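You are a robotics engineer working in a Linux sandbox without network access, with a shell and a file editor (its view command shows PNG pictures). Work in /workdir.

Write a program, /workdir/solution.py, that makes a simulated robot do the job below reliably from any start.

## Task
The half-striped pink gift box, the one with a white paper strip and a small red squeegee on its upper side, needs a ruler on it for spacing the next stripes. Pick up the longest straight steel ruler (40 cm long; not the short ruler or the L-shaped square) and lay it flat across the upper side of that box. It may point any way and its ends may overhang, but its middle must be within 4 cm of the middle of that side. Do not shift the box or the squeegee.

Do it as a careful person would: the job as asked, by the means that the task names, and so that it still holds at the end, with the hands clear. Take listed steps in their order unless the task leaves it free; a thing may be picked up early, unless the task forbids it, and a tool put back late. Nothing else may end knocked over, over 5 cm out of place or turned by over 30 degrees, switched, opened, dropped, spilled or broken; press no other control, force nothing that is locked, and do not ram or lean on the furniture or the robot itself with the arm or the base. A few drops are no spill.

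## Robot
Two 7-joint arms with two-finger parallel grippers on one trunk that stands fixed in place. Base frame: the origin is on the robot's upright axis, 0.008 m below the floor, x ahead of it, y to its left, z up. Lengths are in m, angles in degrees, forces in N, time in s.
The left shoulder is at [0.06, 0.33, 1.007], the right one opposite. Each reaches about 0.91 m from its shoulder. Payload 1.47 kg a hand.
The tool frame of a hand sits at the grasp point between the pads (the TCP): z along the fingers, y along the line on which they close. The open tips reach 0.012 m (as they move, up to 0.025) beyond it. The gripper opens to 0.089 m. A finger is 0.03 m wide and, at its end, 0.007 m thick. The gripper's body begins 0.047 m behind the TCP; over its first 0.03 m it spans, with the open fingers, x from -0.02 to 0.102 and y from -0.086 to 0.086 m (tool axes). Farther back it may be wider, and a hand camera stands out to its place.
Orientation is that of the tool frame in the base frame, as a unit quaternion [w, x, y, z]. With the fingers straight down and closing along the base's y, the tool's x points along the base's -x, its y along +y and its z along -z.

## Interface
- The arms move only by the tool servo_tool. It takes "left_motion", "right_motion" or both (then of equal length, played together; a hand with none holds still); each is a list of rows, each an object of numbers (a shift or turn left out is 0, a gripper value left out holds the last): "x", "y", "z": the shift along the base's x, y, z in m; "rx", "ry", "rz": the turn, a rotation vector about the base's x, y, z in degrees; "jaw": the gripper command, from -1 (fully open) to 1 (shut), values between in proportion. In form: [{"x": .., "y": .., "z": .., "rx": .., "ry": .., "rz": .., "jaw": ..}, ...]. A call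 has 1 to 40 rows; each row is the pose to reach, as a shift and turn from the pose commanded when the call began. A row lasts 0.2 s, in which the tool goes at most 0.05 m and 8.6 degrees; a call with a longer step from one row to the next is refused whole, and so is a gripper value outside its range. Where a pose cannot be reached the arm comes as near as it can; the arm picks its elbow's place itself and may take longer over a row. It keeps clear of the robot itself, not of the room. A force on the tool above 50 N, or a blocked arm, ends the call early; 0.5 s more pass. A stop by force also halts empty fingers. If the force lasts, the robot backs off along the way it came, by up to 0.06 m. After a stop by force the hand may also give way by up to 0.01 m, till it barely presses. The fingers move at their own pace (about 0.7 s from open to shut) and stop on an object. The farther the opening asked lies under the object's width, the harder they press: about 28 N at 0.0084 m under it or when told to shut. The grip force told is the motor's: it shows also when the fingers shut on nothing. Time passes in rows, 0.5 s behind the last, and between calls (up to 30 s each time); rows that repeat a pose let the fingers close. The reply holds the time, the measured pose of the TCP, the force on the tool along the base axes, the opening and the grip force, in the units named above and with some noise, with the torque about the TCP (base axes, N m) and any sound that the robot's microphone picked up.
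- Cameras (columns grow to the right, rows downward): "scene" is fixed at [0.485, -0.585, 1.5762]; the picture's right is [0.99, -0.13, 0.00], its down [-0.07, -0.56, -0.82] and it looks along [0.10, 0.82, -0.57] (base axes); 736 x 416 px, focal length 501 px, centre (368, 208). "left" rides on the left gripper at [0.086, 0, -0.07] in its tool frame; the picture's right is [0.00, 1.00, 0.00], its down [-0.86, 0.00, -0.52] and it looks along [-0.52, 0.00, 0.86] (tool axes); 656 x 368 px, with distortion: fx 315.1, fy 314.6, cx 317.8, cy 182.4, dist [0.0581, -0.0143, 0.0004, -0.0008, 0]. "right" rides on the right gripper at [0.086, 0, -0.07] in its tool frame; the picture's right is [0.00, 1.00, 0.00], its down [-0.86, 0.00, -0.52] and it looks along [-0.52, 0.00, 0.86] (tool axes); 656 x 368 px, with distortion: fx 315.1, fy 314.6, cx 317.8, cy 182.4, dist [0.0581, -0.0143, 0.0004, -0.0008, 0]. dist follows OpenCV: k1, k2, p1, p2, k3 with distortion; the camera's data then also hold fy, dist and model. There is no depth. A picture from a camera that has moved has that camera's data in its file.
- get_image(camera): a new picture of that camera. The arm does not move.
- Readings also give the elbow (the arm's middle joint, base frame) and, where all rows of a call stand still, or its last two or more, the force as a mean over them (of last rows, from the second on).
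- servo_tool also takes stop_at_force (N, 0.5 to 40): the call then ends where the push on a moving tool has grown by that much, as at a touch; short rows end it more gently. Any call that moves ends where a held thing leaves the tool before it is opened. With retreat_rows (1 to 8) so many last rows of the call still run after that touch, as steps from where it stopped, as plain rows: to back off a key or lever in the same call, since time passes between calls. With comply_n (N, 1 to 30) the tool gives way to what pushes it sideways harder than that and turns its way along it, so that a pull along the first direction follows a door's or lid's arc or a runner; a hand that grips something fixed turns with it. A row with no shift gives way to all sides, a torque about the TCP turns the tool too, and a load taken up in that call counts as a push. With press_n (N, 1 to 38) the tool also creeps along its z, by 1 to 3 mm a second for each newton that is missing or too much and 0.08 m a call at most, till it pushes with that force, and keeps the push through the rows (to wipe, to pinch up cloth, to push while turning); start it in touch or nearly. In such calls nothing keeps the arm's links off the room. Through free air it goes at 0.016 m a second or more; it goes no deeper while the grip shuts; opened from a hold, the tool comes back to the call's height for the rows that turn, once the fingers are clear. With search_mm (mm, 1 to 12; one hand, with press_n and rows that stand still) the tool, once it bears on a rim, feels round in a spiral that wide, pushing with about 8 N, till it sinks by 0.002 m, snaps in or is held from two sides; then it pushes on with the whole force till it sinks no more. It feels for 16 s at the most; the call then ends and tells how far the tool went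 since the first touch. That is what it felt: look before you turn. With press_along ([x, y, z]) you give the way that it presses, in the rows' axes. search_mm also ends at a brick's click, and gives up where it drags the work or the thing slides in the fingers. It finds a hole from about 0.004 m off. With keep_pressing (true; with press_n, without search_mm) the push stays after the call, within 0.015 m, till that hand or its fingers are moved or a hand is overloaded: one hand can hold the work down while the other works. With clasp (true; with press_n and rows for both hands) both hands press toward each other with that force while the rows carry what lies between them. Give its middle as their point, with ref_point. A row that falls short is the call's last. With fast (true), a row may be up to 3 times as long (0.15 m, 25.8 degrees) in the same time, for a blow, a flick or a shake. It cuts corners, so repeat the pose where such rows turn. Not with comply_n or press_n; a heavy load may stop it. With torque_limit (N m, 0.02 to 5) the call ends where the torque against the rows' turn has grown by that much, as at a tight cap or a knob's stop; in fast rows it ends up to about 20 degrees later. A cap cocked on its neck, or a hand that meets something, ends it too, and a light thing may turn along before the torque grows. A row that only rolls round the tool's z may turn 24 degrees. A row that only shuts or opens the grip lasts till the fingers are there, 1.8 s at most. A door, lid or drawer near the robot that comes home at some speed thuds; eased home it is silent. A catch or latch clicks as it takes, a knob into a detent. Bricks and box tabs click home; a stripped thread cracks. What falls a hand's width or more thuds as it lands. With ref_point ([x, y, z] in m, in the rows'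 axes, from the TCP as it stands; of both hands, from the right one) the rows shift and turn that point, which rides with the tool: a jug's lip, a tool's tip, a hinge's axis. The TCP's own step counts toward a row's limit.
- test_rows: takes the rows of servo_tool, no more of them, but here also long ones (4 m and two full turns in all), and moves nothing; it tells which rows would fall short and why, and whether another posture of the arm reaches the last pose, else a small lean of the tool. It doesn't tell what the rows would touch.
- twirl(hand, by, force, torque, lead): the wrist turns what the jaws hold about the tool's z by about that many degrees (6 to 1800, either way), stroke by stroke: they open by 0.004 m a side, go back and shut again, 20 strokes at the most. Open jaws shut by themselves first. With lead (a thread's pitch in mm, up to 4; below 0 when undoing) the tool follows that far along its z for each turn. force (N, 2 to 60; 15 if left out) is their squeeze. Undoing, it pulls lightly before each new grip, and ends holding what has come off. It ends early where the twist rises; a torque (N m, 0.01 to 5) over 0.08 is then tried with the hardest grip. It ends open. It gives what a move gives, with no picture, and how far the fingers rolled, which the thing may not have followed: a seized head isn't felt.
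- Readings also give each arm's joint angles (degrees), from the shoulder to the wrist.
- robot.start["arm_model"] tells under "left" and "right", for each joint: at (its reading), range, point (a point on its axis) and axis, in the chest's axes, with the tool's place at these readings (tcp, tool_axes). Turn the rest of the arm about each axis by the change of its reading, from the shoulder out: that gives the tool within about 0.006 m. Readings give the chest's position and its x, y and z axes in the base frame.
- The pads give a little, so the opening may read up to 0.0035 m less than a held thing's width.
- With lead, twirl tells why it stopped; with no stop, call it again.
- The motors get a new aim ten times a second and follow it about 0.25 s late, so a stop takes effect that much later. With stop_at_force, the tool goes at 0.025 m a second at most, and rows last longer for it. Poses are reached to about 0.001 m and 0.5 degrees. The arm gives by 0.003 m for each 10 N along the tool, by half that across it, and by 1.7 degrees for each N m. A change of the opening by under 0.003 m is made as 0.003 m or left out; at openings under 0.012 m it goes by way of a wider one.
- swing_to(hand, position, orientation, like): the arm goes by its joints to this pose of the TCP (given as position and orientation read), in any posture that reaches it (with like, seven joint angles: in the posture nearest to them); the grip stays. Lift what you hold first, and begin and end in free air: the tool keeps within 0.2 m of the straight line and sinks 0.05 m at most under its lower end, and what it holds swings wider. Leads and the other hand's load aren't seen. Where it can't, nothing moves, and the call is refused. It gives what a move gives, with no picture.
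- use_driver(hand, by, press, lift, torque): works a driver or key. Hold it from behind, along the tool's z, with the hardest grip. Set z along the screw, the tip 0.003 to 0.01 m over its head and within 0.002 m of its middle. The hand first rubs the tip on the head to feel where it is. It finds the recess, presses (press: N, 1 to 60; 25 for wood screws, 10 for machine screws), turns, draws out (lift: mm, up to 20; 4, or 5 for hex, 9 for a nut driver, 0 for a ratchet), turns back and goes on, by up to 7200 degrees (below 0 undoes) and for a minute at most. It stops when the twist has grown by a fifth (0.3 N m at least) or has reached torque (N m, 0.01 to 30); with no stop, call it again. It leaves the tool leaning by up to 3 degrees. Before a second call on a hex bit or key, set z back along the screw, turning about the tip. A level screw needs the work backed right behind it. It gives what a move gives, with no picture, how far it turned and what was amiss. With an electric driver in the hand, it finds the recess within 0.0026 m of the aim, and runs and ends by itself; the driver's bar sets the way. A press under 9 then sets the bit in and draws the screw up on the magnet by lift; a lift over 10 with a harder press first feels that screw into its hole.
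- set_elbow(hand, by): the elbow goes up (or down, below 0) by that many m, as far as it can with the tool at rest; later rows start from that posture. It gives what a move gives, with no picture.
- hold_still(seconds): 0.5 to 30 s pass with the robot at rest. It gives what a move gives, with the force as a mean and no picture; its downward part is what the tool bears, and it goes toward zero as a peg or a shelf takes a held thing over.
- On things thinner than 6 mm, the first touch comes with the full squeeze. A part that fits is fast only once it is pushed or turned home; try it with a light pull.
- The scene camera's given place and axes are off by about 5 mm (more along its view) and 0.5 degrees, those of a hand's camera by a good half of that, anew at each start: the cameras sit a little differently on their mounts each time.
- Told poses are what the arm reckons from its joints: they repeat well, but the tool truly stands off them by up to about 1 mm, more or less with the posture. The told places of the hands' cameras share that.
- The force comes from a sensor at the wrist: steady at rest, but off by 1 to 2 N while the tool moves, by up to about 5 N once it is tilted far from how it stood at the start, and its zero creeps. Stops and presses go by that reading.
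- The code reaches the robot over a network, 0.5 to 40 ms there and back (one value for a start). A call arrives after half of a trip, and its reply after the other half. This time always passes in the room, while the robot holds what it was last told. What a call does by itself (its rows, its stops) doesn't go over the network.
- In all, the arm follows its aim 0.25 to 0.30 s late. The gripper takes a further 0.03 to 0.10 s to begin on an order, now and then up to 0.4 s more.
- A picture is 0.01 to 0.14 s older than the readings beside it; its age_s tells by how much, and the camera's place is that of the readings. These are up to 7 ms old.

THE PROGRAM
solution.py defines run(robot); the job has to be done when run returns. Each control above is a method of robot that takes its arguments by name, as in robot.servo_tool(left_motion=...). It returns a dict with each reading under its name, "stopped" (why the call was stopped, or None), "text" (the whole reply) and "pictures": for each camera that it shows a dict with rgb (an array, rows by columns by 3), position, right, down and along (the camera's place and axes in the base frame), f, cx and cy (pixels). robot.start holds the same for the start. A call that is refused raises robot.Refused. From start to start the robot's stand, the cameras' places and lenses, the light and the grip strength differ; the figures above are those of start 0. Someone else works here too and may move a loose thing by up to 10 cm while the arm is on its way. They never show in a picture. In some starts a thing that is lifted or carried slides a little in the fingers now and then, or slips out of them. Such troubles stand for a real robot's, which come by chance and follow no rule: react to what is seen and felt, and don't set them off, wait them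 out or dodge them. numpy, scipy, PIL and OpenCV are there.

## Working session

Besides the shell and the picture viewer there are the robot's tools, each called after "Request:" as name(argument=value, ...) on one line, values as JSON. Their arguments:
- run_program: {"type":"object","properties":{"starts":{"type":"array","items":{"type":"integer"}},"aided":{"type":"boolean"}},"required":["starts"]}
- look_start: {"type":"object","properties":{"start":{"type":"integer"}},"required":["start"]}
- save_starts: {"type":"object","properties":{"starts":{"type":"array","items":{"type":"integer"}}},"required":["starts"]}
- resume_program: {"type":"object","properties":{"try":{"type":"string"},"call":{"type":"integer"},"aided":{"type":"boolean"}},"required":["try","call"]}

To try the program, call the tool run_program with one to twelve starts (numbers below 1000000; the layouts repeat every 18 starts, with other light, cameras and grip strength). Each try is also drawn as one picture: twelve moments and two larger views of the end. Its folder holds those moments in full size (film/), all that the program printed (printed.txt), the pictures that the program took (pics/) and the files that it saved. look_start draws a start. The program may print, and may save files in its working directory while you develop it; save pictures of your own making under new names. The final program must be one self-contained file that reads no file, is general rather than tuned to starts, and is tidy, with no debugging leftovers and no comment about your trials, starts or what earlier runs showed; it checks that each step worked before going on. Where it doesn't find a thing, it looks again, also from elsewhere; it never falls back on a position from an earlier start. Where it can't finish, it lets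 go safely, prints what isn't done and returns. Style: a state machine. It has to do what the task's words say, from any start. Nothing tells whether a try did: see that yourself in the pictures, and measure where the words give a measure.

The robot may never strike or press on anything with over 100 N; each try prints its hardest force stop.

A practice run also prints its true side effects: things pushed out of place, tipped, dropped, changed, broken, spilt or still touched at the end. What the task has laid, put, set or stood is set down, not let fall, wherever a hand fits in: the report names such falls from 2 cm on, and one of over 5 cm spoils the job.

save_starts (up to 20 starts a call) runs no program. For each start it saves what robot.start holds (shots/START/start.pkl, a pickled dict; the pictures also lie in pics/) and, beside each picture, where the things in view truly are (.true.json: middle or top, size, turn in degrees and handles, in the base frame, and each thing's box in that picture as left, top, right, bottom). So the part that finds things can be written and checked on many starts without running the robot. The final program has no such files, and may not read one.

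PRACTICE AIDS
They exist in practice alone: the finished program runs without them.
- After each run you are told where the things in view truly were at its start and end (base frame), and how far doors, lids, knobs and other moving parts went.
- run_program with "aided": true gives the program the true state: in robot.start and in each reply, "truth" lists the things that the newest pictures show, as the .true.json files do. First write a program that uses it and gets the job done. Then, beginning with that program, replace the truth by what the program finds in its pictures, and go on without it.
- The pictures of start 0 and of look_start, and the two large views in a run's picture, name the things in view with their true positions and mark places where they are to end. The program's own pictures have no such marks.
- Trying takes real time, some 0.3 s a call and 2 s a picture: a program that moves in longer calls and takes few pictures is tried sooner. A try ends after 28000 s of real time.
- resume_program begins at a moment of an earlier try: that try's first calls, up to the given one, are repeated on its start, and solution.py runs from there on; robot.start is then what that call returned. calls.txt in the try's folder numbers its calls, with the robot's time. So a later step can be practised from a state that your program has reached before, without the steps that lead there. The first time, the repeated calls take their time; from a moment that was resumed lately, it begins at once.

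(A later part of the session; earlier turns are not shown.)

```bash
cd /workdir && wc -l vision.py control.py dev.py && cat vision.py
```

```text
  382 vision.py
  561 control.py
   32 dev.py
  975 total
"""Lay the long steel ruler across the upper side of the half-striped gift box.

The ruler is too thin to be pinched off the bench.  The right hand slides it
with its fingertips until one end overhangs the bench, takes that end by its
faces, and sets the ruler down on the box with the held end overhanging again.
The left hand only carries a camera that watches the box.

Lengths are in m and angles in degrees, all in the robot's base frame.
"""
from dataclasses import dataclass, replace
from enum import Enum, auto
from itertools import product

import cv2
import numpy as np
from scipy.spatial.transform import Rotation

RULER_LENGTH = 0.404
RULER_WIDTH = 0.028
CELL = 0.002                # side of a pixel in a plan view
UP = np.array([0.0, 0.0, 1.0])


# ---------------------------------------------------------------- geometry

def direction(heading):
    angle = np.radians(heading)
    return np.array([np.cos(angle), np.sin(angle), 0.0])


def wrap(angle, period=360.0):
    return (angle + period / 2) % period - period / 2


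def turn(axis, angle):
    return Rotation.from_rotvec(np.asarray(axis, float) * angle, degrees=True)


def at_height(point, z):
    return np.array([point[0], point[1], z])


def flat_distance(a, b):
    return float(np.hypot(a[0] - b[0], a[1] - b[1]))


def rotation_of(quaternion):
    w, x, y, z = quaternion
    return Rotation.from_quat([x, y, z, w])


@dataclass
class Ruler:
    middle: np.ndarray
    heading: float          # from the near end to the far end
    score: float = 0.0

    def point(self, from_near_end):
        return self.middle + (from_near_end - RULER_LENGTH / 2) * direction(self.heading)

    def distance_to(self, other):
        return max(flat_distance(self.point(s), other.point(s)) for s in (0.0, RULER_LENGTH))


@dataclass
class Box:
    middle: np.ndarray      # of the upper side
    heading: float          # of the edges that point most nearly away from the robot
    half: np.ndarray        # half sizes along and across that heading
    squeegee: np.ndarray    # points of the squeegee

    def gap(self, points):
        """Level distance from points to the box's outline, negative inside it."""
        axes = np.array([direction(self.heading), direction(self.heading + 90)])
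        beyond = np.abs((np.asarray(points) - self.middle) @ axes.T) - self.half
        return np.linalg.norm(np.maximum(beyond, 0), axis=-1) + np.minimum(beyond.max(axis=-1), 0)


@dataclass
class BenchEdge:
    heading: float          # square to the edge, into the bench
    offset: float

    def depth(self, point):
        """How far inside the edge a point lies."""
        return float(point @ direction(self.heading)) - self.offset


# ---------------------------------------------------------------- pictures

class Grid:
    """A level raster: columns run along a heading, rows across it to the left."""

    def __init__(self, middle, heading, half_length, half_width, cell=CELL):
        self.middle = np.asarray(middle, float)
        self.along = cell * np.arange(-round(half_length / cell), round(half_length / cell) + 1)
        self.across = cell * np.arange(-round(half_width / cell), round(half_width / cell) + 1)
        self.axes = direction(heading), direction(heading + 90)

    def point(self, row, column):
        return (self.middle + np.multiply.outer(self.along[column], self.axes[0])
                + np.multiply.outer(self.across[row], self.axes[1]))

    def coordinate(self, origin, axis):
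        along = (self.along * (self.axes[0] @ axis)).astype(np.float32)
        across = (self.across * (self.axes[1] @ axis) + (self.middle - origin) @ axis).astype(np.float32)
        return along[None, :] + across[:, None]


class View:
    """A picture in white-balanced Lab colours, with its camera."""

    def __init__(self, reply, camera):
        self.camera = reply["pictures"][camera]
        self.position = np.asarray(self.camera["position"], float)
        self.axes = np.array([self.camera[name] for name in ("right", "down", "along")], float)
        self.lab = self._balanced_lab(self.camera["rgb"])
        self.clear = np.ones(self.lab.shape[:2], np.uint8)
        if camera != "scene":
            self._hide_fingers(reply, camera)

    @staticmethod
    def _balanced_lab(rgb):
        rgb = np.asarray(rgb, np.float32) / 255
        pixels = cv2.blur(rgb, (3, 3)).reshape(-1, 3)
        low, high = pixels.min(axis=1), pixels.max(axis=1)
        white = pixels[low >= np.percentile(low, 99.5)].mean()
        greys = pixels[(high - low < 0.2 * high) & (high < 0.97) & (low > 0.6 * white)]
        cast = np.median(greys / greys.mean(axis=1, keepdims=True), axis=0) if len(greys) else 1.0
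        balanced = np.clip(0.9 * rgb / (cast * max(white, 0.05)), 0, 1)
        return cv2.cvtColor(balanced.astype(np.float32), cv2.COLOR_RGB2Lab)

    def _hide_fingers(self, reply, hand):
        tool = rotation_of(reply[hand + "_orientation"])
        inner = reply[hand + "_gripper_width"] / 2
        outline = ((-0.003, 0.027 - 0.25 * inner), (0.011, 0.027 - 0.25 * inner),
                   (-0.006, -0.047), (0.045, -0.047))
        for side in (-1, 1):
            corners = [(x, side * (inner + y), z) for x in (-0.018, 0.018) for y, z in outline]
            local = (tool.apply(corners) + reply[hand + "_position"] - self.position) @ self.axes.T
            pixels = np.stack(self._pixels(*local.T), axis=1)
            cv2.fillConvexPoly(self.clear, cv2.convexHull(pixels.astype(np.int32)), 0)

    def _pixels(self, x, y, depth):
        depth = np.maximum(depth, 1e-3)
        x, y = x / depth, y / depth
        k1, k2 = (float(k) for k in self.camera.get("dist", (0, 0))[:2])
        r2 = np.minimum(x * x + y * y, 2.0)
        scale = 1 + r2 * (k1 + r2 * k2)
        f = self.camera["f"]
        return (float(f) * scale * x + float(self.camera["cx"]),
                float(self.camera.get("fy", f)) * scale * y + float(self.camera["cy"]))

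    def plan(self, grid, image=None):
        """The picture as it falls on a grid, and where on the grid it has a clear view."""
        columns, rows = self._pixels(*(grid.coordinate(self.position, axis) for axis in self.axes))
        image = self.lab if image is None else image
        values = cv2.remap(image, columns, rows, cv2.INTER_LINEAR, borderMode=cv2.BORDER_REPLICATE)
        return values, cv2.remap(self.clear, columns, rows, cv2.INTER_NEAREST) > 0


def mean_over(image, columns, rows):
    return cv2.blur(image.astype(np.float32, copy=False), (columns, rows))


def ramp(value, zero, one):
    return np.clip((value - zero) / (one - zero), 0, 1)


def contrast(a, b):
    difference = a - b
    return np.sqrt(np.einsum("...k,...k", difference, difference))


def is_pink(lab):
    return (lab[..., 0] > 35) & (lab[..., 1] > 14) & (lab[..., 2] < 0.15 * lab[..., 1]) \
        & (lab[..., 2] > -1.1 * lab[..., 1])


def is_red(lab):
    return (lab[..., 1] > 30) & (lab[..., 2] > 0.35 * lab[..., 1]) & (lab[..., 2] < 1.1 * lab[..., 1])


def is_white(lab):
    return (lab[..., 0] > 62) & (np.hypot(lab[..., 1], lab[..., 2]) < 16)


# ---------------------------------------------------------------- finding the bench

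def bench_height(first, second):
    """The level on which two views agree best, or None if no level stands out."""
    def agreement(z):
        reach = (first.position[2] - z) / -first.axes[2, 2]
        grid = Grid(first.position + reach * first.axes[2], 0, 0.7 * reach, 0.9 * reach, 0.007 * reach)
        (a, a_clear), (b, b_clear) = (view.plan(grid, image) for view, image in smooth)
        a, b = a - mean_over(a, 9, 9), b - mean_over(b, 9, 9)
        likeness = mean_over(2 * a * b, 13, 13) / (mean_over(a * a + b * b, 13, 13) + 4)
        return float(np.sum(np.maximum(likeness, 0) ** 3 * (a_clear & b_clear)))

    smooth = [(view, cv2.GaussianBlur(view.lab[..., 0], (0, 0), 1.2)) for view in (first, second)]
    levels = min(first.position[2], second.position[2]) - np.arange(0.25, 0.8, 0.005)
    scores = np.array([agreement(z) for z in levels])
    if scores.max() < 2 * np.median(scores):
        return None
    return float(max(levels[scores.argmax()] + np.arange(-0.005, 0.0055, 0.001), key=agreement))


def find_bench_edge(view, z):
    """The bench's near edge, in a view from above the bench.

    The dark cutting mat ends in the plainest long line; the bench ends at the
    last line that runs parallel to that one a little nearer to the robot.
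    """
    middle = at_height(view.position + 0.15 * view.axes[2], z)
    best = None
    for heading in np.arange(-25, 25.1, 0.5):
        grid = Grid(middle, heading, 0.35, 0.2)
        lab, clear = view.plan(grid)
        light = mean_over(lab[..., 0], 3, 3)
        inside = np.roll(mean_over(light, 17, 5), -10, 1)
        step = ramp(np.roll(light, 2, 1) - np.roll(light, -2, 1), 8, 40) * (inside < 35)
        clear = mean_over(clear, 9, 1) > 0.99
        strength = (step * clear).sum(axis=0) / np.maximum(clear.sum(axis=0), 100)
        column = 30 + int(np.argmax(strength[30:len(strength) // 2 + 10]))
        if best is None or strength[column] > best[0]:
            best = strength[column], heading, grid, lab[clear[:, column] & clear[:, column - 24]], column
    strength, heading, grid, lab, column = best
    if strength < 0.45 or len(lab) < 30:
        return None
    band = mean_over(lab, 1, 15)[:, column - 24:column + 2]
    lines = np.percentile(contrast(band[:, 2:], band[:, :-2]), 30, axis=0)
    outermost = column - 23 + int(np.argmax(lines >= min(6.0, lines.max())))
    return BenchEdge(float(heading), float(grid.point(0, outermost) @ direction(heading)))


# ---------------------------------------------------------------- finding the ruler

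def steel_band(view, grid):
    """How much each cell looks like the centre line of a ruler-wide steel band along the grid."""
    lab, clear = view.plan(grid)
    lab[..., 0] = 45 * np.log(lab[..., 0] + 12)
    bands = mean_over(lab, 9, 3)
    edge = round(RULER_WIDTH / 2 / CELL)
    inner = [np.roll(bands, side * (edge - 2), 0) for side in (-1, 1)]
    outer = [np.roll(bands, side * (edge + 2), 0) for side in (-1, 1)]
    uneven = np.maximum(contrast(inner[0], bands), contrast(inner[1], bands))
    steps = [contrast(a, b) ** 2 for a, b in zip(inner, outer)]
    sides = [step / (step + (6 + 1.2 * uneven) ** 2) for step in steps]
    colour = (inner[0] + inner[1] + bands) / 3
    light = np.exp(colour[..., 0] / 45) - 12
    steel = (ramp(colour[..., 2], 14, 6) * ramp(colour[..., 2], -30, -20) * ramp(colour[..., 1], 30, 20)
             * ramp(light, 12, 22) * (0.3 + 0.7 * ramp(light, 80, 66)))
    clear = mean_over(clear, 9, 2 * edge + 7) > 0.99
    return steel * (0.5 * np.minimum(*sides) + 0.25 * (sides[0] + sides[1])) * clear, clear, lab


def ruler_along(view, middle, heading, lengthwise, sideways):
    """The best place for a whole ruler of this heading within a window."""
    half = round(RULER_LENGTH / 2 / CELL)
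    end_margin, side_margin = half + 30, 12
    grid = Grid(middle, heading, lengthwise + end_margin * CELL, sideways + side_margin * CELL)
    band, clear, lab = steel_band(view, grid)
    across = mean_over(lab, 3, 7)
    step = contrast(np.roll(across, 2, 1), np.roll(across, -2, 1))
    ends = step / (step + 12) * clear
    beyond = mean_over(band, 21, 1)
    body = mean_over(band, 2 * half + 1, 1)
    score = 0.8 * body
    for side in (-1, 1):
        score += body * (0.15 * np.roll(ends, side * half, 1) - 0.4 * np.roll(beyond, side * (half + 15), 1))
    score = score[side_margin:-side_margin, end_margin:-end_margin]
    row, column = np.unravel_index(np.argmax(score), score.shape)
    return Ruler(grid.point(row + side_margin, column + end_margin), float(heading), float(score[row, column]))


def best_of(rulers):
    return max(rulers, key=lambda ruler: ruler.score)


def ruler_near(view, guess, shift, swing):
    """The best fit within a shift and a swing of a guess."""
    rough = best_of(ruler_along(view, guess.middle, guess.heading + change, shift, shift)
                    for change in np.arange(-swing, swing + 0.1, 1.0))
    return best_of(ruler_along(view, rough.middle, rough.heading + change, 0.02, 0.006)
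                   for change in np.arange(-0.75, 0.8, 0.25))


def ruler_anywhere(view, middle, radius):
    """The best fit of any heading around a place."""
    rough = [ruler_along(view, middle, heading, radius, radius) for heading in range(-90, 90, 2)]
    rough.sort(key=lambda ruler: -ruler.score)
    return best_of(ruler_near(view, ruler, 0.02, 2) for ruler in rough[:5])


def band_in_place(view, ruler):
    """How well the part of a ruler that a close view shows lies on its expected line."""
    def fit(change):
        grid = Grid(ruler.point(0.12), ruler.heading + change, 0.11, 0.036)
        band, clear, _ = steel_band(view, grid)
        return float((band.sum(axis=1) / np.maximum(clear.sum(axis=1), 25))[12:-12].max())

    return max(fit(change) for change in np.arange(-4, 4.1, 1.0))


# ---------------------------------------------------------------- finding the box

def squeegee_mask(view):
    """The largest red patch that borders on pink, or None."""
    lab = cv2.blur(view.lab, (3, 3))
    count, labels, stats, _ = cv2.connectedComponentsWithStats(is_red(lab).astype(np.uint8))
    pink = is_pink(lab)
    for label in sorted(range(1, count), key=lambda k: -stats[k, cv2.CC_STAT_AREA]):
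        if stats[label, cv2.CC_STAT_AREA] < 60:
            break
        patch = (labels == label).astype(np.uint8)
        around = cv2.dilate(patch, np.ones((13, 13), np.uint8)) > cv2.dilate(patch, np.ones((7, 7), np.uint8))
        if (pink & (lab[..., 0] > 50))[around].mean() > 0.25:
            return patch.astype(np.float32)
    return None


def squeegee_place(first, second):
    """The squeegee's middle, from the level on which two views of it coincide, or None."""
    masks = [squeegee_mask(view) for view in (first, second)]
    if any(mask is None for mask in masks):
        return None

    def overlap(z):
        drop = first.position[2] - z
        grid = Grid(first.position + drop / -first.axes[2, 2] * first.axes[2], 0,
                    1.6 * drop, 2.0 * drop, 0.008 * drop)
        a, b = (np.multiply(*view.plan(grid, mask)) for view, mask in zip((first, second), masks))
        shared = np.minimum(a, b)
        return shared.sum() / max(np.maximum(a, b).sum(), 1.0), z, grid, shared

    def best(levels):
        return max(map(overlap, levels), key=lambda result: result[0])

    rough = best(first.position[2] - np.arange(0.12, 0.7, 0.01))[1]
    share, _, grid, shared = best(rough + np.arange(-0.008, 0.0085, 0.001))
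    return grid.point(*np.nonzero(shared > 0.5)).mean(axis=0) if share > 0.6 else None


def find_box(views, near):
    """The pink side under the squeegee, as all the views show it on the level of `near`, or None."""
    mask = squeegee_mask(views[-1])
    if mask is None:
        return None
    grid = Grid(near, 0, 0.45, 0.45)
    red = np.multiply(*views[-1].plan(grid, mask)) > 0.5
    plans = [view.plan(grid) for view in views]
    pink = np.all([is_pink(lab) | is_red(lab) | ~clear for lab, clear in plans], axis=0)
    pink &= np.any([clear for _, clear in plans], axis=0)
    disc = cv2.getStructuringElement(cv2.MORPH_ELLIPSE, (15, 15))
    beside_red = cv2.dilate(red.astype(np.uint8), disc) > 0
    pink = cv2.morphologyEx((pink & ~beside_red).astype(np.uint8), cv2.MORPH_OPEN, disc)
    _, labels, stats, _ = cv2.connectedComponentsWithStats(pink)
    touching = set(labels[cv2.dilate(beside_red.astype(np.uint8), disc) > 0]) - {0}
    if not touching:
        return None
    cells = np.nonzero(labels == max(touching, key=lambda k: stats[k, cv2.CC_STAT_AREA]))
    points = grid.point(*cells)
    (x, y), size, angle = cv2.minAreaRect(points[:, :2].astype(np.float32))
    if min(size) < 0.12 or max(size) > RULER_LENGTH or len(points) * CELL ** 2 < 0.75 * size[0] * size[1]:
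        return None
    heading = wrap(angle, 90.0)
    middle = np.array([x, y, near[2]])
    half = np.array([np.abs((points - middle) @ direction(heading + a)).max() for a in (0, 90)])
    for quarter in range(4):
        outward, axis = heading + 90 * quarter, quarter % 2
        strip = strip_width(views, middle + half[axis] * direction(outward), outward, half[1 - axis])
        middle += strip / 2 * direction(outward)
        half[axis] += strip / 2
    return Box(middle, heading, half, grid.point(*np.nonzero(red)))


def strip_width(views, border, outward, half_length):
    """The width of a paper strip that hides the box's side beyond a border of the pink, or 0."""
    grid = Grid(border + 0.026 * direction(outward), outward, 0.02, 0.9 * half_length)
    plans = [view.plan(grid)[0] for view in views]
    covered = np.all([is_white(lab) | is_red(lab) for lab in plans], axis=0).mean(axis=0) > 0.6
    return 0.004 + CELL * int(np.argmin(covered)) if covered[0] and not covered.all() else 0.0
```

```bash
cd /workdir && cat control.py dev.py
```

```text
# ---------------------------------------------------------------- the hands

RIGHT_SHOULDER = np.array([0.06, -0.33, 1.007])
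WRIST_REACH = 0.635         # from the shoulder, with the elbow still a little bent
WRIST_BEHIND_TCP = 0.247
WRIST_OFF_AXIS = 0.076
TIP_BEYOND_TCP = 0.0245     # with the fingers shut
TIP_HALF_SIZE = (0.015, 0.007)
FULLY_OPEN = 0.089
FINGERS_DOWN = rotation_of([0, 0, 1, 0])


class CannotFinish(Exception):
    """The job can't be carried on; the message says why."""


def pointing_down(heading, pitch=0.0):
    """Fingers down, the camera looking toward the heading and raised by the pitch."""
    return turn(UP, heading) * turn([0, -1, 0], pitch) * FINGERS_DOWN


def pointing_level(heading):
    """Fingers level along the heading, one above the other, the camera on their left."""
    return turn(UP, heading - 90) * turn([1, 0, 0], 90) * FINGERS_DOWN


def wrist_place(position, rotation):
    axis = rotation.apply(UP)
    behind = position - WRIST_BEHIND_TCP * axis
    inward = RIGHT_SHOULDER - behind
    inward -= (inward @ axis) * axis
    return behind + WRIST_OFF_AXIS * inward / np.linalg.norm(inward)


def in_reach(position, rotation):
    return np.linalg.norm(wrist_place(position, rotation) - RIGHT_SHOULDER) < WRIST_REACH


def room_beside(box, position, rotation):
    """The gap between the box and the shut right hand, taken as a row of balls."""
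    balls = [(position - behind * rotation.apply(UP), radius)
             for behind, radius in ((-0.02, 0.017), (0.047, 0.032), (0.09, 0.052), (0.15, 0.052), (0.22, 0.052))]
    balls.append((wrist_place(position, rotation), 0.065))
    return min(box.gap(middle) - radius for middle, radius in balls)


class Hand:
    def __init__(self, robot, side):
        self.robot, self.side, self.reply = robot, side, robot.start

    @property
    def position(self):
        return np.array(self.reply[self.side + "_position"], float)

    @property
    def rotation(self):
        return rotation_of(self.reply[self.side + "_orientation"])

    @property
    def opening(self):
        return self.reply[self.side + "_gripper_width"]

    def move(self, position=None, rotation=None, step=0.03, swing=6.0, opening=None, rest=0, **options):
        """Go in a straight line by `step` and `swing` a row; tells whether it ran without a stop."""
        position = self.position if position is None else np.asarray(position, float)
        rotation = self.rotation if rotation is None else rotation
        change = np.r_[position - self.position, (rotation * self.rotation.inv()).as_rotvec(degrees=True)]
        count = max(1, int(np.ceil(max(np.linalg.norm(change[:3]) / step, np.linalg.norm(change[3:]) / swing))))
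        jaw = {} if opening is None else {"jaw": 1 - 2 * opening / FULLY_OPEN}
        for first in range(0, count + rest, 40):
            shares = [(min(row + 1, count) - min(first, count)) / count
                      for row in range(first, min(first + 40, count + rest))]
            rows = [dict(zip(("x", "y", "z", "rx", "ry", "rz"), (share * change).tolist()), **jaw)
                    for share in shares]
            self.reply = self.robot.servo_tool(**{self.side + "_motion": rows}, **options)
            if self.reply["stopped"]:
                return False
        return True

    def arrive(self, position, rotation=None, **options):
        """Move, and tell whether the hand got there."""
        return self.move(position, rotation, **options) and np.linalg.norm(self.position - position) < 0.006

    def feel_down(self, distance, force):
        """Sink until a touch is felt twice at the same height; tells whether that happened."""
        goal, touched = self.position - distance * UP, None
        for _ in range(8):
            if self.move(goal, step=0.001, stop_at_force=force):
                return False
            if touched is not None and touched - self.position[2] < 0.0015:
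                return True
            touched = self.position[2]
        return False

    def set_opening(self, opening):
        self.move(opening=opening, rest=3)

    def swing(self, position, rotation, posture):
        x, y, z, w = rotation.as_quat().tolist()
        self.reply = self.robot.swing_to(hand=self.side, position=[float(v) for v in position],
                                         orientation=[w, x, y, z], like=list(posture))

    def settle(self):
        """Come to rest; gives the mean force on the tool."""
        self.reply = self.robot.hold_still(seconds=0.5)
        return np.array(self.reply[self.side + "_force"], float)

    def look(self):
        self.settle()
        return View({**self.reply, **self.robot.get_image(camera=self.side)}, self.side)


# ---------------------------------------------------------------- planning

OVERHANG = 0.09             # of the ruler over the bench's edge, for the grip
OVERHANG_RANGE = (0.076, 0.125)
SKEW = 14.0                 # of the ruler against the square to that edge
SKEW_RANGE = (-3.0, 32.0)
GRIP_FROM_END = 0.03
HAND_TO_BENCH = 80.0        # headings of the level hand that keep its body off an edge
HAND_TO_BOX = 68.0


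@dataclass
class Stroke:
    """A slide of the ruler under the shut fingertips."""
    start: np.ndarray       # the TCP with the tips on the ruler
    rotation: Rotation
    shift: np.ndarray
    swing: float
    outcome: Ruler


def ready_for_grip(ruler, edge):
    return (OVERHANG_RANGE[0] <= -edge.depth(ruler.point(0)) <= OVERHANG_RANGE[1]
            and SKEW_RANGE[0] <= ruler.heading - edge.heading <= SKEW_RANGE[1])


def pressing_pose(spot, heading, tilt, lean):
    """The pose that puts the lowest part of the shut tips on a spot.

    Tilt points the fingers outward for more reach; lean moves the hand's body to the right.
    """
    rotation = (turn(direction(heading), lean) * turn(direction(heading - 90), tilt)
                * pointing_down(heading + 90))
    downhill = rotation.inv().apply(-UP)[:2]
    lowest = np.r_[np.sign(np.round(downhill, 2)) * TIP_HALF_SIZE, TIP_BEYOND_TCP]
    return spot - rotation.apply(lowest), rotation


def plan_stroke(ruler, edge, box):
    """The most useful stroke that is in reach, presses over the bench and clears the box, or None."""
    skew = ruler.heading - edge.heading
    aligned = SKEW_RANGE[0] + 2 <= skew <= SKEW_RANGE[1] - 2
    options = []
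    for place, tilt, lean, veer in product(np.arange(0.02, 0.21, 0.01), (0, 15, 30), (0, 15), (0, 12, 25)):
        spot = ruler.point(place)
        if aligned:
            way = direction(ruler.heading + veer)
            pull = min(edge.depth(ruler.point(0)) + OVERHANG, edge.depth(spot) - 0.03)
            shift, swing = -pull * way / (way @ direction(edge.heading)), 0.0
            worth = abs(pull) - 0.1 * abs(place - 0.12) - 0.5 * max(place - 0.13, 0)
        else:
            # A bar that is pushed sideways on a rough top pivots beyond its middle.
            arm = np.hypot(RULER_LENGTH / 2 - place, RULER_LENGTH / 2)
            swing = float(np.clip(SKEW - skew, -30, 30))
            shift = arm * (direction(ruler.heading) - direction(ruler.heading + swing))
            shift -= 0.004 * veer * direction(ruler.heading + swing)
            worth = 0.2 - abs(place - 0.04)
        start, rotation = pressing_pose(spot, float(np.clip(ruler.heading, -30, 60)), tilt, lean)
        poses = [(start + share * shift, turn(UP, share * swing) * rotation) for share in np.linspace(0, 1, 9)]
        if (min(edge.depth(spot), edge.depth(spot + shift)) < 0.025
                or not all(in_reach(*pose) for pose in (poses[0], poses[-1]))
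                or any(room_beside(box, *pose) < 0.005 for pose in poses)):
            continue
        heading = ruler.heading + swing
        outcome = Ruler(spot + shift + (RULER_LENGTH / 2 - place) * direction(heading), heading)
        options.append((worth - 0.007 * tilt - 0.01 * lean - 0.004 * veer,
                        Stroke(start, rotation, shift, swing, outcome)))
    return max(options, key=lambda option: option[0])[1] if options else None


def finger_gap(box, position, rotation):
    """The gap between the box's outline and the fingers and body of the level hand."""
    outline = [(0.015, 0, TIP_BEYOND_TCP), (-0.015, 0, TIP_BEYOND_TCP), (-0.02, 0, -0.047),
               (-0.04, 0, -0.08), (-0.045, 0, -0.15)]
    return float(box.gap(position + rotation.apply(outline)).min())


def laying_pose(box, held, position, rotation):
    """Where a hand that holds the ruler like this has to go, at its present height, to lay it on the box."""
    fingers = rotation.apply(UP)
    grip_angle = wrap(np.degrees(np.arctan2(fingers[1], fingers[0])) - held.heading)
    heading = box.heading - np.clip(grip_angle - HAND_TO_BOX, 0, 20)
    left = direction(heading + 90)
    beside = (box.squeegee - box.middle) @ left
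    away = -np.sign(beside.mean())
    middle = box.middle + away * np.clip(RULER_WIDTH / 2 + 0.02 + (away * beside).max(), 0.006, 0.02) * left
    swing = turn(UP, heading - held.heading)
    goal = at_height(middle + swing.apply(position - held.middle), position[2])
    for _ in range(12):
        if finger_gap(box, goal, swing * rotation) < 0.02:
            goal -= 0.002 * direction(heading)
    return goal, swing * rotation


# ---------------------------------------------------------------- the job

RULER_SEEN = 0.48           # least scores that count as a find
BAND_SEEN = 0.5
PRESS_FORCE = 3.0
CARRY_CLEARANCE = 0.04
PLACE_TOLERANCE = 0.03
STAGING = np.array([0.40, -0.28, 1.2])          # free air in front of the right shoulder
ELBOW_UP = (8, -10, 0, 110, 0, 80, 98)          # leaves the wrist free to turn from upright to level
BENCH_STATIONS = ((0.50, -0.18), (0.62, -0.38), (0.45, -0.50))
BOX_STATIONS = ((0.37, 0.21, 8), (0.30, 0.10, -10), (0.30, 0.40, 25))


class State(Enum):
    MEASURE_BENCH = auto()
    FIND_BOX = auto()
    STAGE_HAND = auto()
    FIND_RULER = auto()
    SLIDE = auto()
    GRIP = auto()
    LIFT = auto()
    CARRY = auto()
    SET_DOWN = auto()
    CHECK = auto()
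    RECOVER = auto()
    DONE = auto()


class Job:
    """Each state is the method of its name, which returns the next state."""

    MOST_VISITS = {State.FIND_RULER: 24, State.SLIDE: 16}

    def __init__(self, robot):
        self.robot = robot
        self.left, self.right = Hand(robot, "left"), Hand(robot, "right")
        self.bench_z = None         # level of the ruler on the bench
        self.bench_felt = False
        self.edge = None
        self.box = None
        self.ruler = None           # where it lay when last seen, or should lie now
        self.on_box = False
        self.doubted = None         # a place at which a close look missed the ruler
        self.pulled_from = None     # where it lay before the latest stroke
        self.press_force = PRESS_FORCE
        self.in_hand = None         # the ruler and the hand's pose at one moment of the grip
        self.taken_at = None

    def run(self):
        state, visits = State.MEASURE_BENCH, dict.fromkeys(State, 0)
        try:
            while state is not State.DONE:
                visits[state] += 1
                if visits[state] > self.MOST_VISITS.get(state, 8):
                    raise CannotFinish("this step keeps failing")
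                state = getattr(self, state.name.lower())()
        except (CannotFinish, self.robot.Refused) as reason:
            print(f"Not done: the ruler is not confirmed on the middle of the box ({state.name}: {reason}).")
            self.let_go_safely()

    # ------------------------------------------------------------ states

    def measure_bench(self):
        first = View(self.robot.start, "right")
        for offset in ((0, -0.02, 0), (0.06, 0.04, 0.03), (-0.05, 0.04, 0.06)):
            self.right.move(STAGING + offset, pointing_down(-12))
            second = self.right.look()
            self.bench_z = bench_height(first, second)
            if self.bench_z is not None:
                return State.FIND_BOX
            first = second
        raise CannotFinish("the bench top is not to be seen")

    def find_box(self):
        self.box = self.search_box()
        return State.STAGE_HAND

    def stage_hand(self):
        place = at_height(STAGING, max(self.box.middle[2] + 0.07, self.bench_z + 0.3))
        self.right.move(at_height(self.right.position, place[2]))
        if not self.right.arrive(place, opening=FULLY_OPEN):
            return State.STAGE_HAND
        self.right.swing(place, pointing_down(90), ELBOW_UP)
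        return State.FIND_RULER

    def find_ruler(self):
        for guess in self.ruler_guesses():
            view = self.look_from_above(guess.middle - 0.13 * direction(90))
            ruler = ruler_near(view, guess, 0.05, 6)
            if ruler.score < RULER_SEEN + 0.12:
                ruler = best_of([ruler, ruler_anywhere(view, guess.middle, 0.2)])
            if ruler.score < RULER_SEEN:
                continue
            self.edge = find_bench_edge(view, self.bench_z - 0.004) or self.edge
            if self.edge is not None:
                self.ruler, self.on_box = ruler, False
                return State.GRIP if self.bench_felt and ready_for_grip(ruler, self.edge) else State.SLIDE
        raise CannotFinish("the long ruler or the bench's edge is not to be seen")

    def slide(self):
        hand = self.right
        if self.pulled_from is not None and self.pulled_from.distance_to(self.ruler) < 0.012:
            self.press_force += 1.5
        self.pulled_from = None
        stroke = plan_stroke(self.ruler, self.edge, self.box)
        if stroke is None:
            raise CannotFinish("the ruler lies out of reach or too close to the box")
        aside = 0.08 * UP - 0.04 * direction(self.edge.heading + 90)
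        if not hand.arrive(stroke.start + aside, stroke.rotation, opening=0.0, rest=2):
            return State.STAGE_HAND
        if self.box_has_moved(self.left.look()):
            self.box = self.search_box()
        elif hand.arrive(stroke.start + 0.022 * UP, stroke.rotation, step=0.005, stop_at_force=4):
            self.press_and_pull(stroke)
        hand.move(hand.position + 0.015 * UP, step=0.004)
        hand.move(hand.position + aside)
        return State.FIND_RULER

    def grip(self):
        hand = self.right
        spot, rotation = self.grip_pose()
        before = spot - 0.065 * rotation.apply(UP)
        if not self.on_box:
            hand.move(before + 0.18 * UP, rotation, opening=0.04)
        if (hand.arrive(before + 0.08 * UP, rotation, opening=0.04)
                and self.ruler_still_there()
                and hand.arrive(before + 0.04 * UP, rotation, step=0.02)
                and hand.arrive(before, rotation, step=0.005, stop_at_force=5)):
            if hand.arrive(spot, rotation, step=0.005, stop_at_force=4):
                hand.set_opening(0.0)
                if self.holds_ruler():
                    self.in_hand = self.ruler, hand.position, hand.rotation
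                    self.taken_at = spot, rotation
                    return State.LIFT
                hand.set_opening(0.04)
            hand.move(before, step=0.01)
        print("No grip on the ruler; looking for it again.")
        return State.RECOVER

    def lift(self):
        hand = self.right
        spot, rotation = self.taken_at
        arrived = hand.arrive(spot + 0.02 * UP, rotation, step=0.005)
        if arrived and self.holds_ruler() and not self.on_box:
            clear_of_box = spot - 0.03 * direction(self.edge.heading + 90)
            arrived = (hand.arrive(clear_of_box + 0.07 * UP, rotation, step=0.015)
                       and hand.arrive(at_height(clear_of_box, self.carry_height()), rotation, step=0.02))
        if not self.holds_ruler():
            return State.RECOVER
        if not arrived:
            raise CannotFinish("the arm was stopped while lifting")
        return State.CARRY

    def carry(self):
        hand = self.right
        hand.move(at_height(hand.position, self.carry_height()), step=0.01)
        view = self.left.look()
        if self.box_has_moved(view):
            self.carry_aside()
            self.box = self.search_box()
        goal, rotation = laying_pose(self.box, self.held_ruler(), hand.position, hand.rotation)
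        arrived = hand.arrive(goal, rotation, step=0.015, swing=2.0)
        if not self.holds_ruler():
            return State.RECOVER
        return State.SET_DOWN if arrived else State.CARRY

    def set_down(self):
        hand = self.right
        hand.move(at_height(hand.position, self.box.middle[2] + 0.025), step=0.005)
        view = self.left.look()
        if not self.holds_ruler():
            return State.RECOVER
        if self.box_has_moved(view):
            return State.CARRY
        expected = self.held_ruler()
        seen = ruler_near(view, expected, 0.11, 35)
        in_fingers = abs((hand.position - seen.middle) @ direction(seen.heading + 90)) < 0.05
        if seen.score >= RULER_SEEN and in_fingers and seen.distance_to(expected) > 0.02:
            print("The ruler has shifted in the fingers; aiming again.")
            self.in_hand = seen, hand.position, hand.rotation
            return State.CARRY
        if not hand.feel_down(0.05, 2.5):
            return State.CARRY if self.holds_ruler() else State.RECOVER
        self.ruler = self.held_ruler()
        self.release()
        return State.CHECK

    def check(self):
        ruler = self.ruler_on_box()
        if ruler is None:
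            self.ruler = None
            return State.STAGE_HAND
        self.ruler, self.on_box = ruler, True
        miss = flat_distance(ruler.middle, self.box.middle)
        if miss > PLACE_TOLERANCE:
            print(f"The ruler lies {100 * miss:.1f} cm off the middle of the box; taking it again.")
            return State.GRIP
        self.right.move(self.right.position - 0.06 * direction(self.box.heading) + 0.05 * UP)
        print(f"Done: the ruler lies on the box, {100 * miss:.1f} cm from the middle of its upper side.")
        return State.DONE

    def recover(self):
        if self.in_hand is not None:
            print("The ruler has left the fingers; looking for it again.")
            self.on_box = self.right.position[2] > self.box.middle[2] - 0.01
            self.release()
        return State.CHECK if self.on_box else State.STAGE_HAND

    # ------------------------------------------------------------ looking

    def search_box(self):
        """Find the box from pairs of views, and leave the left camera watching it."""
        height = max(self.robot.start["left_position"][2], self.bench_z + 0.52)
        for x, y, heading in BOX_STATIONS:
            views = []
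            for side in (0.07, -0.07):
                self.left.move([x, y + side, height], pointing_down(heading, 15))
                views.append(self.left.look())
            squeegee = squeegee_place(*views)
            if squeegee is None:
                continue
            box = find_box(views, squeegee - 0.003 * UP)
            if box is not None:
                return find_box(views + [self.watch_box(box, 0.0)], box.middle) or box
        raise CannotFinish("no pink box with a red squeegee is to be seen")

    def watch_box(self, box, around):
        heading = box.heading - 15 + around
        self.left.move(box.middle - 0.23 * direction(heading) + 0.24 * UP, pointing_down(heading, 14))
        return self.left.look()

    def box_has_moved(self, view):
        """Whether the squeegee, which rides on the box, has left its place."""
        mask = squeegee_mask(view)
        if mask is None:
            return True
        grid = Grid(self.box.middle, 0, 0.45, 0.45)
        points = grid.point(*np.nonzero(np.multiply(*view.plan(grid, mask)) > 0.5))
        return len(points) == 0 or flat_distance(points.mean(axis=0), self.box.squeegee.mean(axis=0)) > 0.012

    def look_from_above(self, place):
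        rotation = pointing_down(90)
        position = at_height(place, max(self.bench_z + 0.3, self.box.middle[2] + 0.045))
        position[0] = max(position[0], STAGING[0] + 0.1)
        while not in_reach(position + 0.02 * UP, rotation) and position[0] > STAGING[0]:
            position[0] -= 0.01
        self.right.move(position, rotation)
        self.right.set_opening(FULLY_OPEN)
        return self.right.look()

    def ruler_guesses(self):
        """Places worth a look from above: the expected one first, then finds in wider views."""
        def wide_views():
            yield View(self.robot.get_image(camera="scene"), "scene")
            for station in BENCH_STATIONS:
                yield self.look_from_above(station)
            yield View(self.robot.get_image(camera="scene"), "scene")

        if self.ruler is not None:
            yield replace(self.ruler, middle=at_height(self.ruler.middle, self.bench_z))
        for view in wide_views():
            ruler = ruler_anywhere(view, at_height(RIGHT_SHOULDER + 0.62 * direction(18), self.bench_z), 0.35)
            if ruler.score >= RULER_SEEN - 0.08:
                yield ruler

    def ruler_still_there(self):
        """A last close look; it is overruled once a full view has shown the ruler there again."""
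        confirmed = self.doubted is not None and self.doubted.distance_to(self.ruler) < 0.012
        if confirmed or band_in_place(self.right.look(), self.ruler) >= BAND_SEEN:
            self.doubted = None
            return True
        print("A close look doesn't show the ruler where it was.")
        self.doubted = self.ruler
        return False

    def ruler_on_box(self):
        for around in (0, 25, -20, 0):
            view = self.watch_box(self.box, around)
            ruler = ruler_anywhere(view, self.box.middle, float(self.box.half.min()) - 0.04)
            if ruler.score >= RULER_SEEN and self.box.gap(ruler.middle) < -0.035:
                return ruler
        return None

    # ------------------------------------------------------------ handling

    def press_and_pull(self, stroke):
        hand = self.right
        idle_force = hand.settle()[2]
        if not hand.feel_down(0.045, 2.0):
            return
        self.bench_z += hand.position[2] - stroke.start[2]
        self.bench_felt = True
        self.ruler = replace(self.ruler, middle=at_height(self.ruler.middle, self.bench_z))
        if not self.ruler_still_there():
            return
        press = {"press_n": float(np.clip(self.press_force + idle_force, 1, 12)), "press_along": [0, 0, -1]}
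        hand.move(rest=2, **press)
        hand.move(hand.position + stroke.shift, turn(UP, stroke.swing) * hand.rotation,
                  step=0.006, swing=2.0, **press)
        self.pulled_from, self.ruler = self.ruler, stroke.outcome

    def grip_pose(self):
        if not self.on_box:
            return self.ruler.point(GRIP_FROM_END), pointing_level(self.edge.heading + HAND_TO_BENCH)
        rotation = pointing_level(self.box.heading + HAND_TO_BOX)
        for place in np.arange(GRIP_FROM_END, 0.004, -0.002):
            if finger_gap(self.box, self.ruler.point(place), rotation) > 0.008:
                return self.ruler.point(place), rotation
        raise CannotFinish("the ruler lies on the box with too little overhang to take it again")

    def holds_ruler(self):
        return 0.0003 <= self.right.opening < 0.01

    def held_ruler(self):
        ruler, position, rotation = self.in_hand
        change = self.right.rotation * rotation.inv()
        along = change.apply(direction(ruler.heading))
        middle = self.right.position + change.apply(ruler.middle - position)
        return Ruler(at_height(middle, self.right.position[2]), float(np.degrees(np.arctan2(along[1], along[0]))))

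    def carry_height(self):
        return self.box.middle[2] + CARRY_CLEARANCE

    def carry_aside(self):
        """Take the held ruler out of the left camera's view of the box."""
        left = direction(self.box.heading + 90)
        over = (self.held_ruler().middle - self.box.middle) @ left + self.box.half[1] + 0.12
        self.right.move(self.right.position - max(over, 0) * direction(self.edge.heading + 90), step=0.015)

    def release(self):
        self.right.set_opening(0.03)
        self.in_hand = None
        self.right.move(self.right.position - 0.08 * self.right.rotation.apply(UP), step=0.01)

    def let_go_safely(self):
        """Put a held ruler back where it was taken, and raise the hand."""
        hand = self.right
        try:
            if self.in_hand is not None and self.holds_ruler():
                spot, rotation = self.taken_at
                height = max(hand.position[2], spot[2]) + 0.02
                hand.move(at_height(hand.position, height), step=0.01)
                hand.move(at_height(spot, height), rotation, step=0.015, swing=2.0)
                hand.move(spot + 0.02 * UP, step=0.005, stop_at_force=4)
                hand.feel_down(0.035, 2.5)
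                self.release()
            hand.move(hand.position + 0.06 * UP, step=0.01)
        except self.robot.Refused as reason:
            print(f"The hand could not be withdrawn: {reason}")


def run(robot):
    Job(robot).run()


import builtins as _b
_LOG=open('log.txt','w')
np.set_printoptions(suppress=True,precision=4,linewidth=200)
def _log(*a): _b.print(*a,file=_LOG,flush=True)
def print(*a): _b.print(*a); _log('SAY',*a)
def _wrapf(name,fmt=lambda r:r):
    f=globals()[name]
    def g(*a,**k):
        r=f(*a,**k); _log('  ',name,fmt(r) if r is not None else None); return r
    globals()[name]=g
for _n in ('bench_height','find_bench_edge','band_in_place','squeegee_place','ruler_anywhere'): _wrapf(_n)
_wrapf('find_box',lambda b:(b.middle,round(b.heading,1),b.half*2))
_wrapf('plan_stroke',lambda s:(s.start,s.rotation.apply(UP),s.shift,s.swing))
_rn=ruler_near
def ruler_near(v,g,shift,swing):
    r=_rn(v,g,shift,swing)
    if swing>2: _log('   ruler_near',r,'off',round(r.distance_to(g),4))
    return r
def _wraps(n):
    f=getattr(Job,n)
    def g(self):
        _log('STATE',n); return f(self)
    setattr(Job,n,g)
for _s in State:
    if _s is not State.DONE: _wraps(_s.name.lower())
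_mv=Hand.move
def _move(self,*a,**k):
    r=_mv(self,*a,**k);p=self.reply;s=self.side
    _log('      mv',s[0],p['time'],self.position,'F',p[s+'_force'],'w',self.opening,p[s+'_grasp_force'],np.round(p[s+'_joint angles']).astype(int),(p['stopped'] or '')[11:70]);return r
Hand.move=_move
```

```bash
cd /workdir && cat runs/008_start27/log.txt; ls runs/008_start27 runs/008_start27/pics; cat data.py ev.py mont.py
```

```text
STATE measure_bench
      mv r 2.3 [ 0.4    -0.3001  1.1997] F [-0.5, 0.3, 0.4] w 0.0887 0.1 [  28  -22  -16   99   -6  102 -156] 
   bench_height 0.8090999999999997
STATE find_box
      mv l 5.2 [0.3688 0.2804 1.3296] F [-0.4, -0.4, 0.1] w 0.0887 0.0 [  93  -35  -31   76  -39  123 -132] 
      mv l 7.9 [0.3702 0.1391 1.3286] F [-0.2, -0.1, -0.1] w 0.0887 0.0 [ 100  -16  -40   68  -28  117 -126] 
   squeegee_place None
      mv l 10.5 [0.3    0.1703 1.3292] F [-0.2, 0.1, 0.0] w 0.0887 0.1 [ 100  -33  -24   80  -32  120 -130] 
      mv l 13.3 [0.2995 0.0294 1.3291] F [-0.3, -0.1, -0.3] w 0.0887 0.1 [ 104   -9  -35   64  -20  114 -131] 
   squeegee_place None
      mv l 18.3 [0.3007 0.4697 1.329 ] F [0.0, -0.3, 0.1] w 0.0887 0.1 [  84  -51  -21   77  -54  140 -130] 
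      mv l 20.9 [0.2995 0.3305 1.3293] F [0.0, 0.7, 0.1] w 0.0887 0.1 [  86  -42  -20   81  -40  133 -113] 
   squeegee_place [0.6584 0.3409 1.0814]
   find_box None
SAY Not done: the ruler is not confirmed on the middle of the box (FIND_BOX: no pink box with a red squeegee is to be seen).
      mv r 24.4 [ 0.4001 -0.3     1.2602] F [0.1, 0.0, -0.1] w 0.0887 0.1 [  28  -15  -17   82   -5  113 -158] 
runs/008_start27:
calls.txt
film
film.png
log.txt
pics
printed.txt
solution.py

runs/008_start27/pics:
000_left.json
000_left.png
000_right.json
000_right.png
000_scene.json
000_scene.png
003_right.json
003_right.png
007_left.json
007_left.png
010_left.json
010_left.png
014_left.json
014_left.png
017_left.json
017_left.png
021_left.json
021_left.png
024_left.json
024_left.png
import json,glob,numpy as np
from PIL import Image
def loadpic(png):
    d=json.load(open(png[:-4]+'.json'))
    d={k:(np.array(v) if isinstance(v,list) else v) for k,v in d.items()}
    d['rgb']=np.array(Image.open(png).convert('RGB'));d['file']=png
    return d
def tagged(run):
    "pictures of an aided run (e4.py) with tag and truth"
    fs=[f for f in sorted(glob.glob(run+'/pics/*.png')) if '/000_' not in f]
    L=[json.loads(l[4:]) for l in open(run+'/log.txt') if l.startswith('PIC')]
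    out=[]
    for f,l in zip(fs,L):
        p=loadpic(f);p['tag']=l['tag'];p['cam']=l['cam'];p['truth']={t['name']:t for t in l['truth']};out.append(p)
    return out
def montage(ims,cols,out='pics/a.png',scale=1):
    w=max(i.shape[1] for i in ims);h=max(i.shape[0] for i in ims)
    M=Image.new('RGB',(cols*w,-(-len(ims)//cols)*h))
    for i,m in enumerate(ims): M.paste(Image.fromarray(np.clip(m,0,255).astype(np.uint8)),((i%cols)*w,(i//cols)*h))
    if scale!=1: M=M.resize((int(M.size[0]*scale),int(M.size[1]*scale)),Image.LANCZOS)
    M.save(out)
S=[0,2,3,4,5,6,9,11]
from vision import *; from data import *; import tr,time,sys
np.set_printoptions(suppress=True,precision=3,linewidth=200)
def mkview(p,cam,width=0.089):
    rep={'pictures':{cam:p}}
    if cam!='scene':
        A=np.array([p['right'],p['down'],p['along']]).T; B=np.array([[0,1,0],[-.856,0,-.517],[-.517,0,.856]]).T
        R=Rotation.from_matrix(A@B.T);q=R.as_quat()
        rep[cam+'_orientation']=[q[3],*q[:3]];rep[cam+'_position']=p['position']-R.apply([0.086,0,-0.07]);rep[cam+'_gripper_width']=width
    return View(rep,cam)
def rerr(r,t):
    d=r.middle-t['centre'];h=t['yaw']+180
    return f"{r.score:.2f}({d@direction(h)*1e3:+.0f},{d@direction(h+90)*1e3:+.0f},{wrap(r.heading-h,180):+.1f})"
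if __name__=='__main__':
  if 'start' in sys.argv:
    for s in range(18):
        d=tr.load(s);t=tr.truth(s)['long steel ruler'];o=[];t0=time.time()
        for c in ('right','scene'):
            v=View(d,c);r=ruler_anywhere(v,[0.65,-0.15,t['centre'][2]],0.35)
            o.append(c+' '+rerr(r,t)+' near '+rerr(ruler_near(v,Ruler(np.array(t['centre']),t['yaw']+180),0.02,2),t))
        print(s,*o,round(time.time()-t0,1))
  else:
    for s in S:
        P=tagged(f'runs/005_start{s}');T=tr.truth(s);top=T['gift box upper side'];r0=T['long steel ruler']
        bc=np.array(top['top'])+0.0205*direction(top['yaw']+180)
        a,b=mkview(P[0],'left'),mkview(P[1],'left');sq=squeegee_place(a,b);bx=find_box([a,b],sq-0.005*UP)
        print(s,'box',(bx.middle-bc)*1e3//1,round(bx.heading-top['yaw']-90,1),bx.half*2,[(find_box([v],bx.middle).middle-bc)[:2]*1e3//1 for v in (a,b)],end=' ')
        d=tr.load(s);look=[p for p in P if p['tag']=='look'][0]
        print('z',round(bench_height(View(d,'right'),mkview(look,'right'),bc[2])-r0['centre'][2],3))
        ty=r0['yaw']+167;end=np.array(r0['centre'])+0.2025*direction(r0['yaw']);o=[]
        for p in P:
            t=p['truth'].get('long steel ruler')
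            if not t: continue
            g=Ruler(np.array(t['centre']),t['yaw']+180)
            if p['tag'] in('look','after'):
                v=mkview(p,'right');e=find_bench_edge(v,g.middle[2]-0.004)
                o.append(p['tag']+' '+rerr(ruler_anywhere(v,g.middle,0.15),t)+(f' e{e.depth(end)*1e3:.0f},{e.heading-ty:.0f}' if e else ' noedge'))
            if p['tag']=='hover': o.append('hov %.2f'%band_in_place(mkview(p,'right',0),g))
            if p['tag'] in('held','end'): o.append(p['tag']+' '+rerr(ruler_near(mkview(p,'left'),g,0.05,15),t))
        print('   ',*o)
import sys,glob
from PIL import Image,ImageDraw
out=sys.argv[1];cols=int(sys.argv[2]);fs=sys.argv[3:]
ims=[Image.open(f).convert('RGB') for f in fs]
w=max(i.size[0] for i in ims);h=max(i.size[1] for i in ims)
M=Image.new('RGB',(cols*w,-(-len(ims)//cols)*h))
for i,(m,f) in enumerate(zip(ims,fs)):
    ImageDraw.Draw(m).text((3,3),f[-40:],fill=(255,255,0))
    M.paste(m,((i%cols)*w,(i//cols)*h))
M.save(out)
```

```bash
cd /workdir && python mont.py pics/a.png 2 runs/008_start27/pics/0{07,10,14,17,21,24}_left.png
```

```text
(no output)
```

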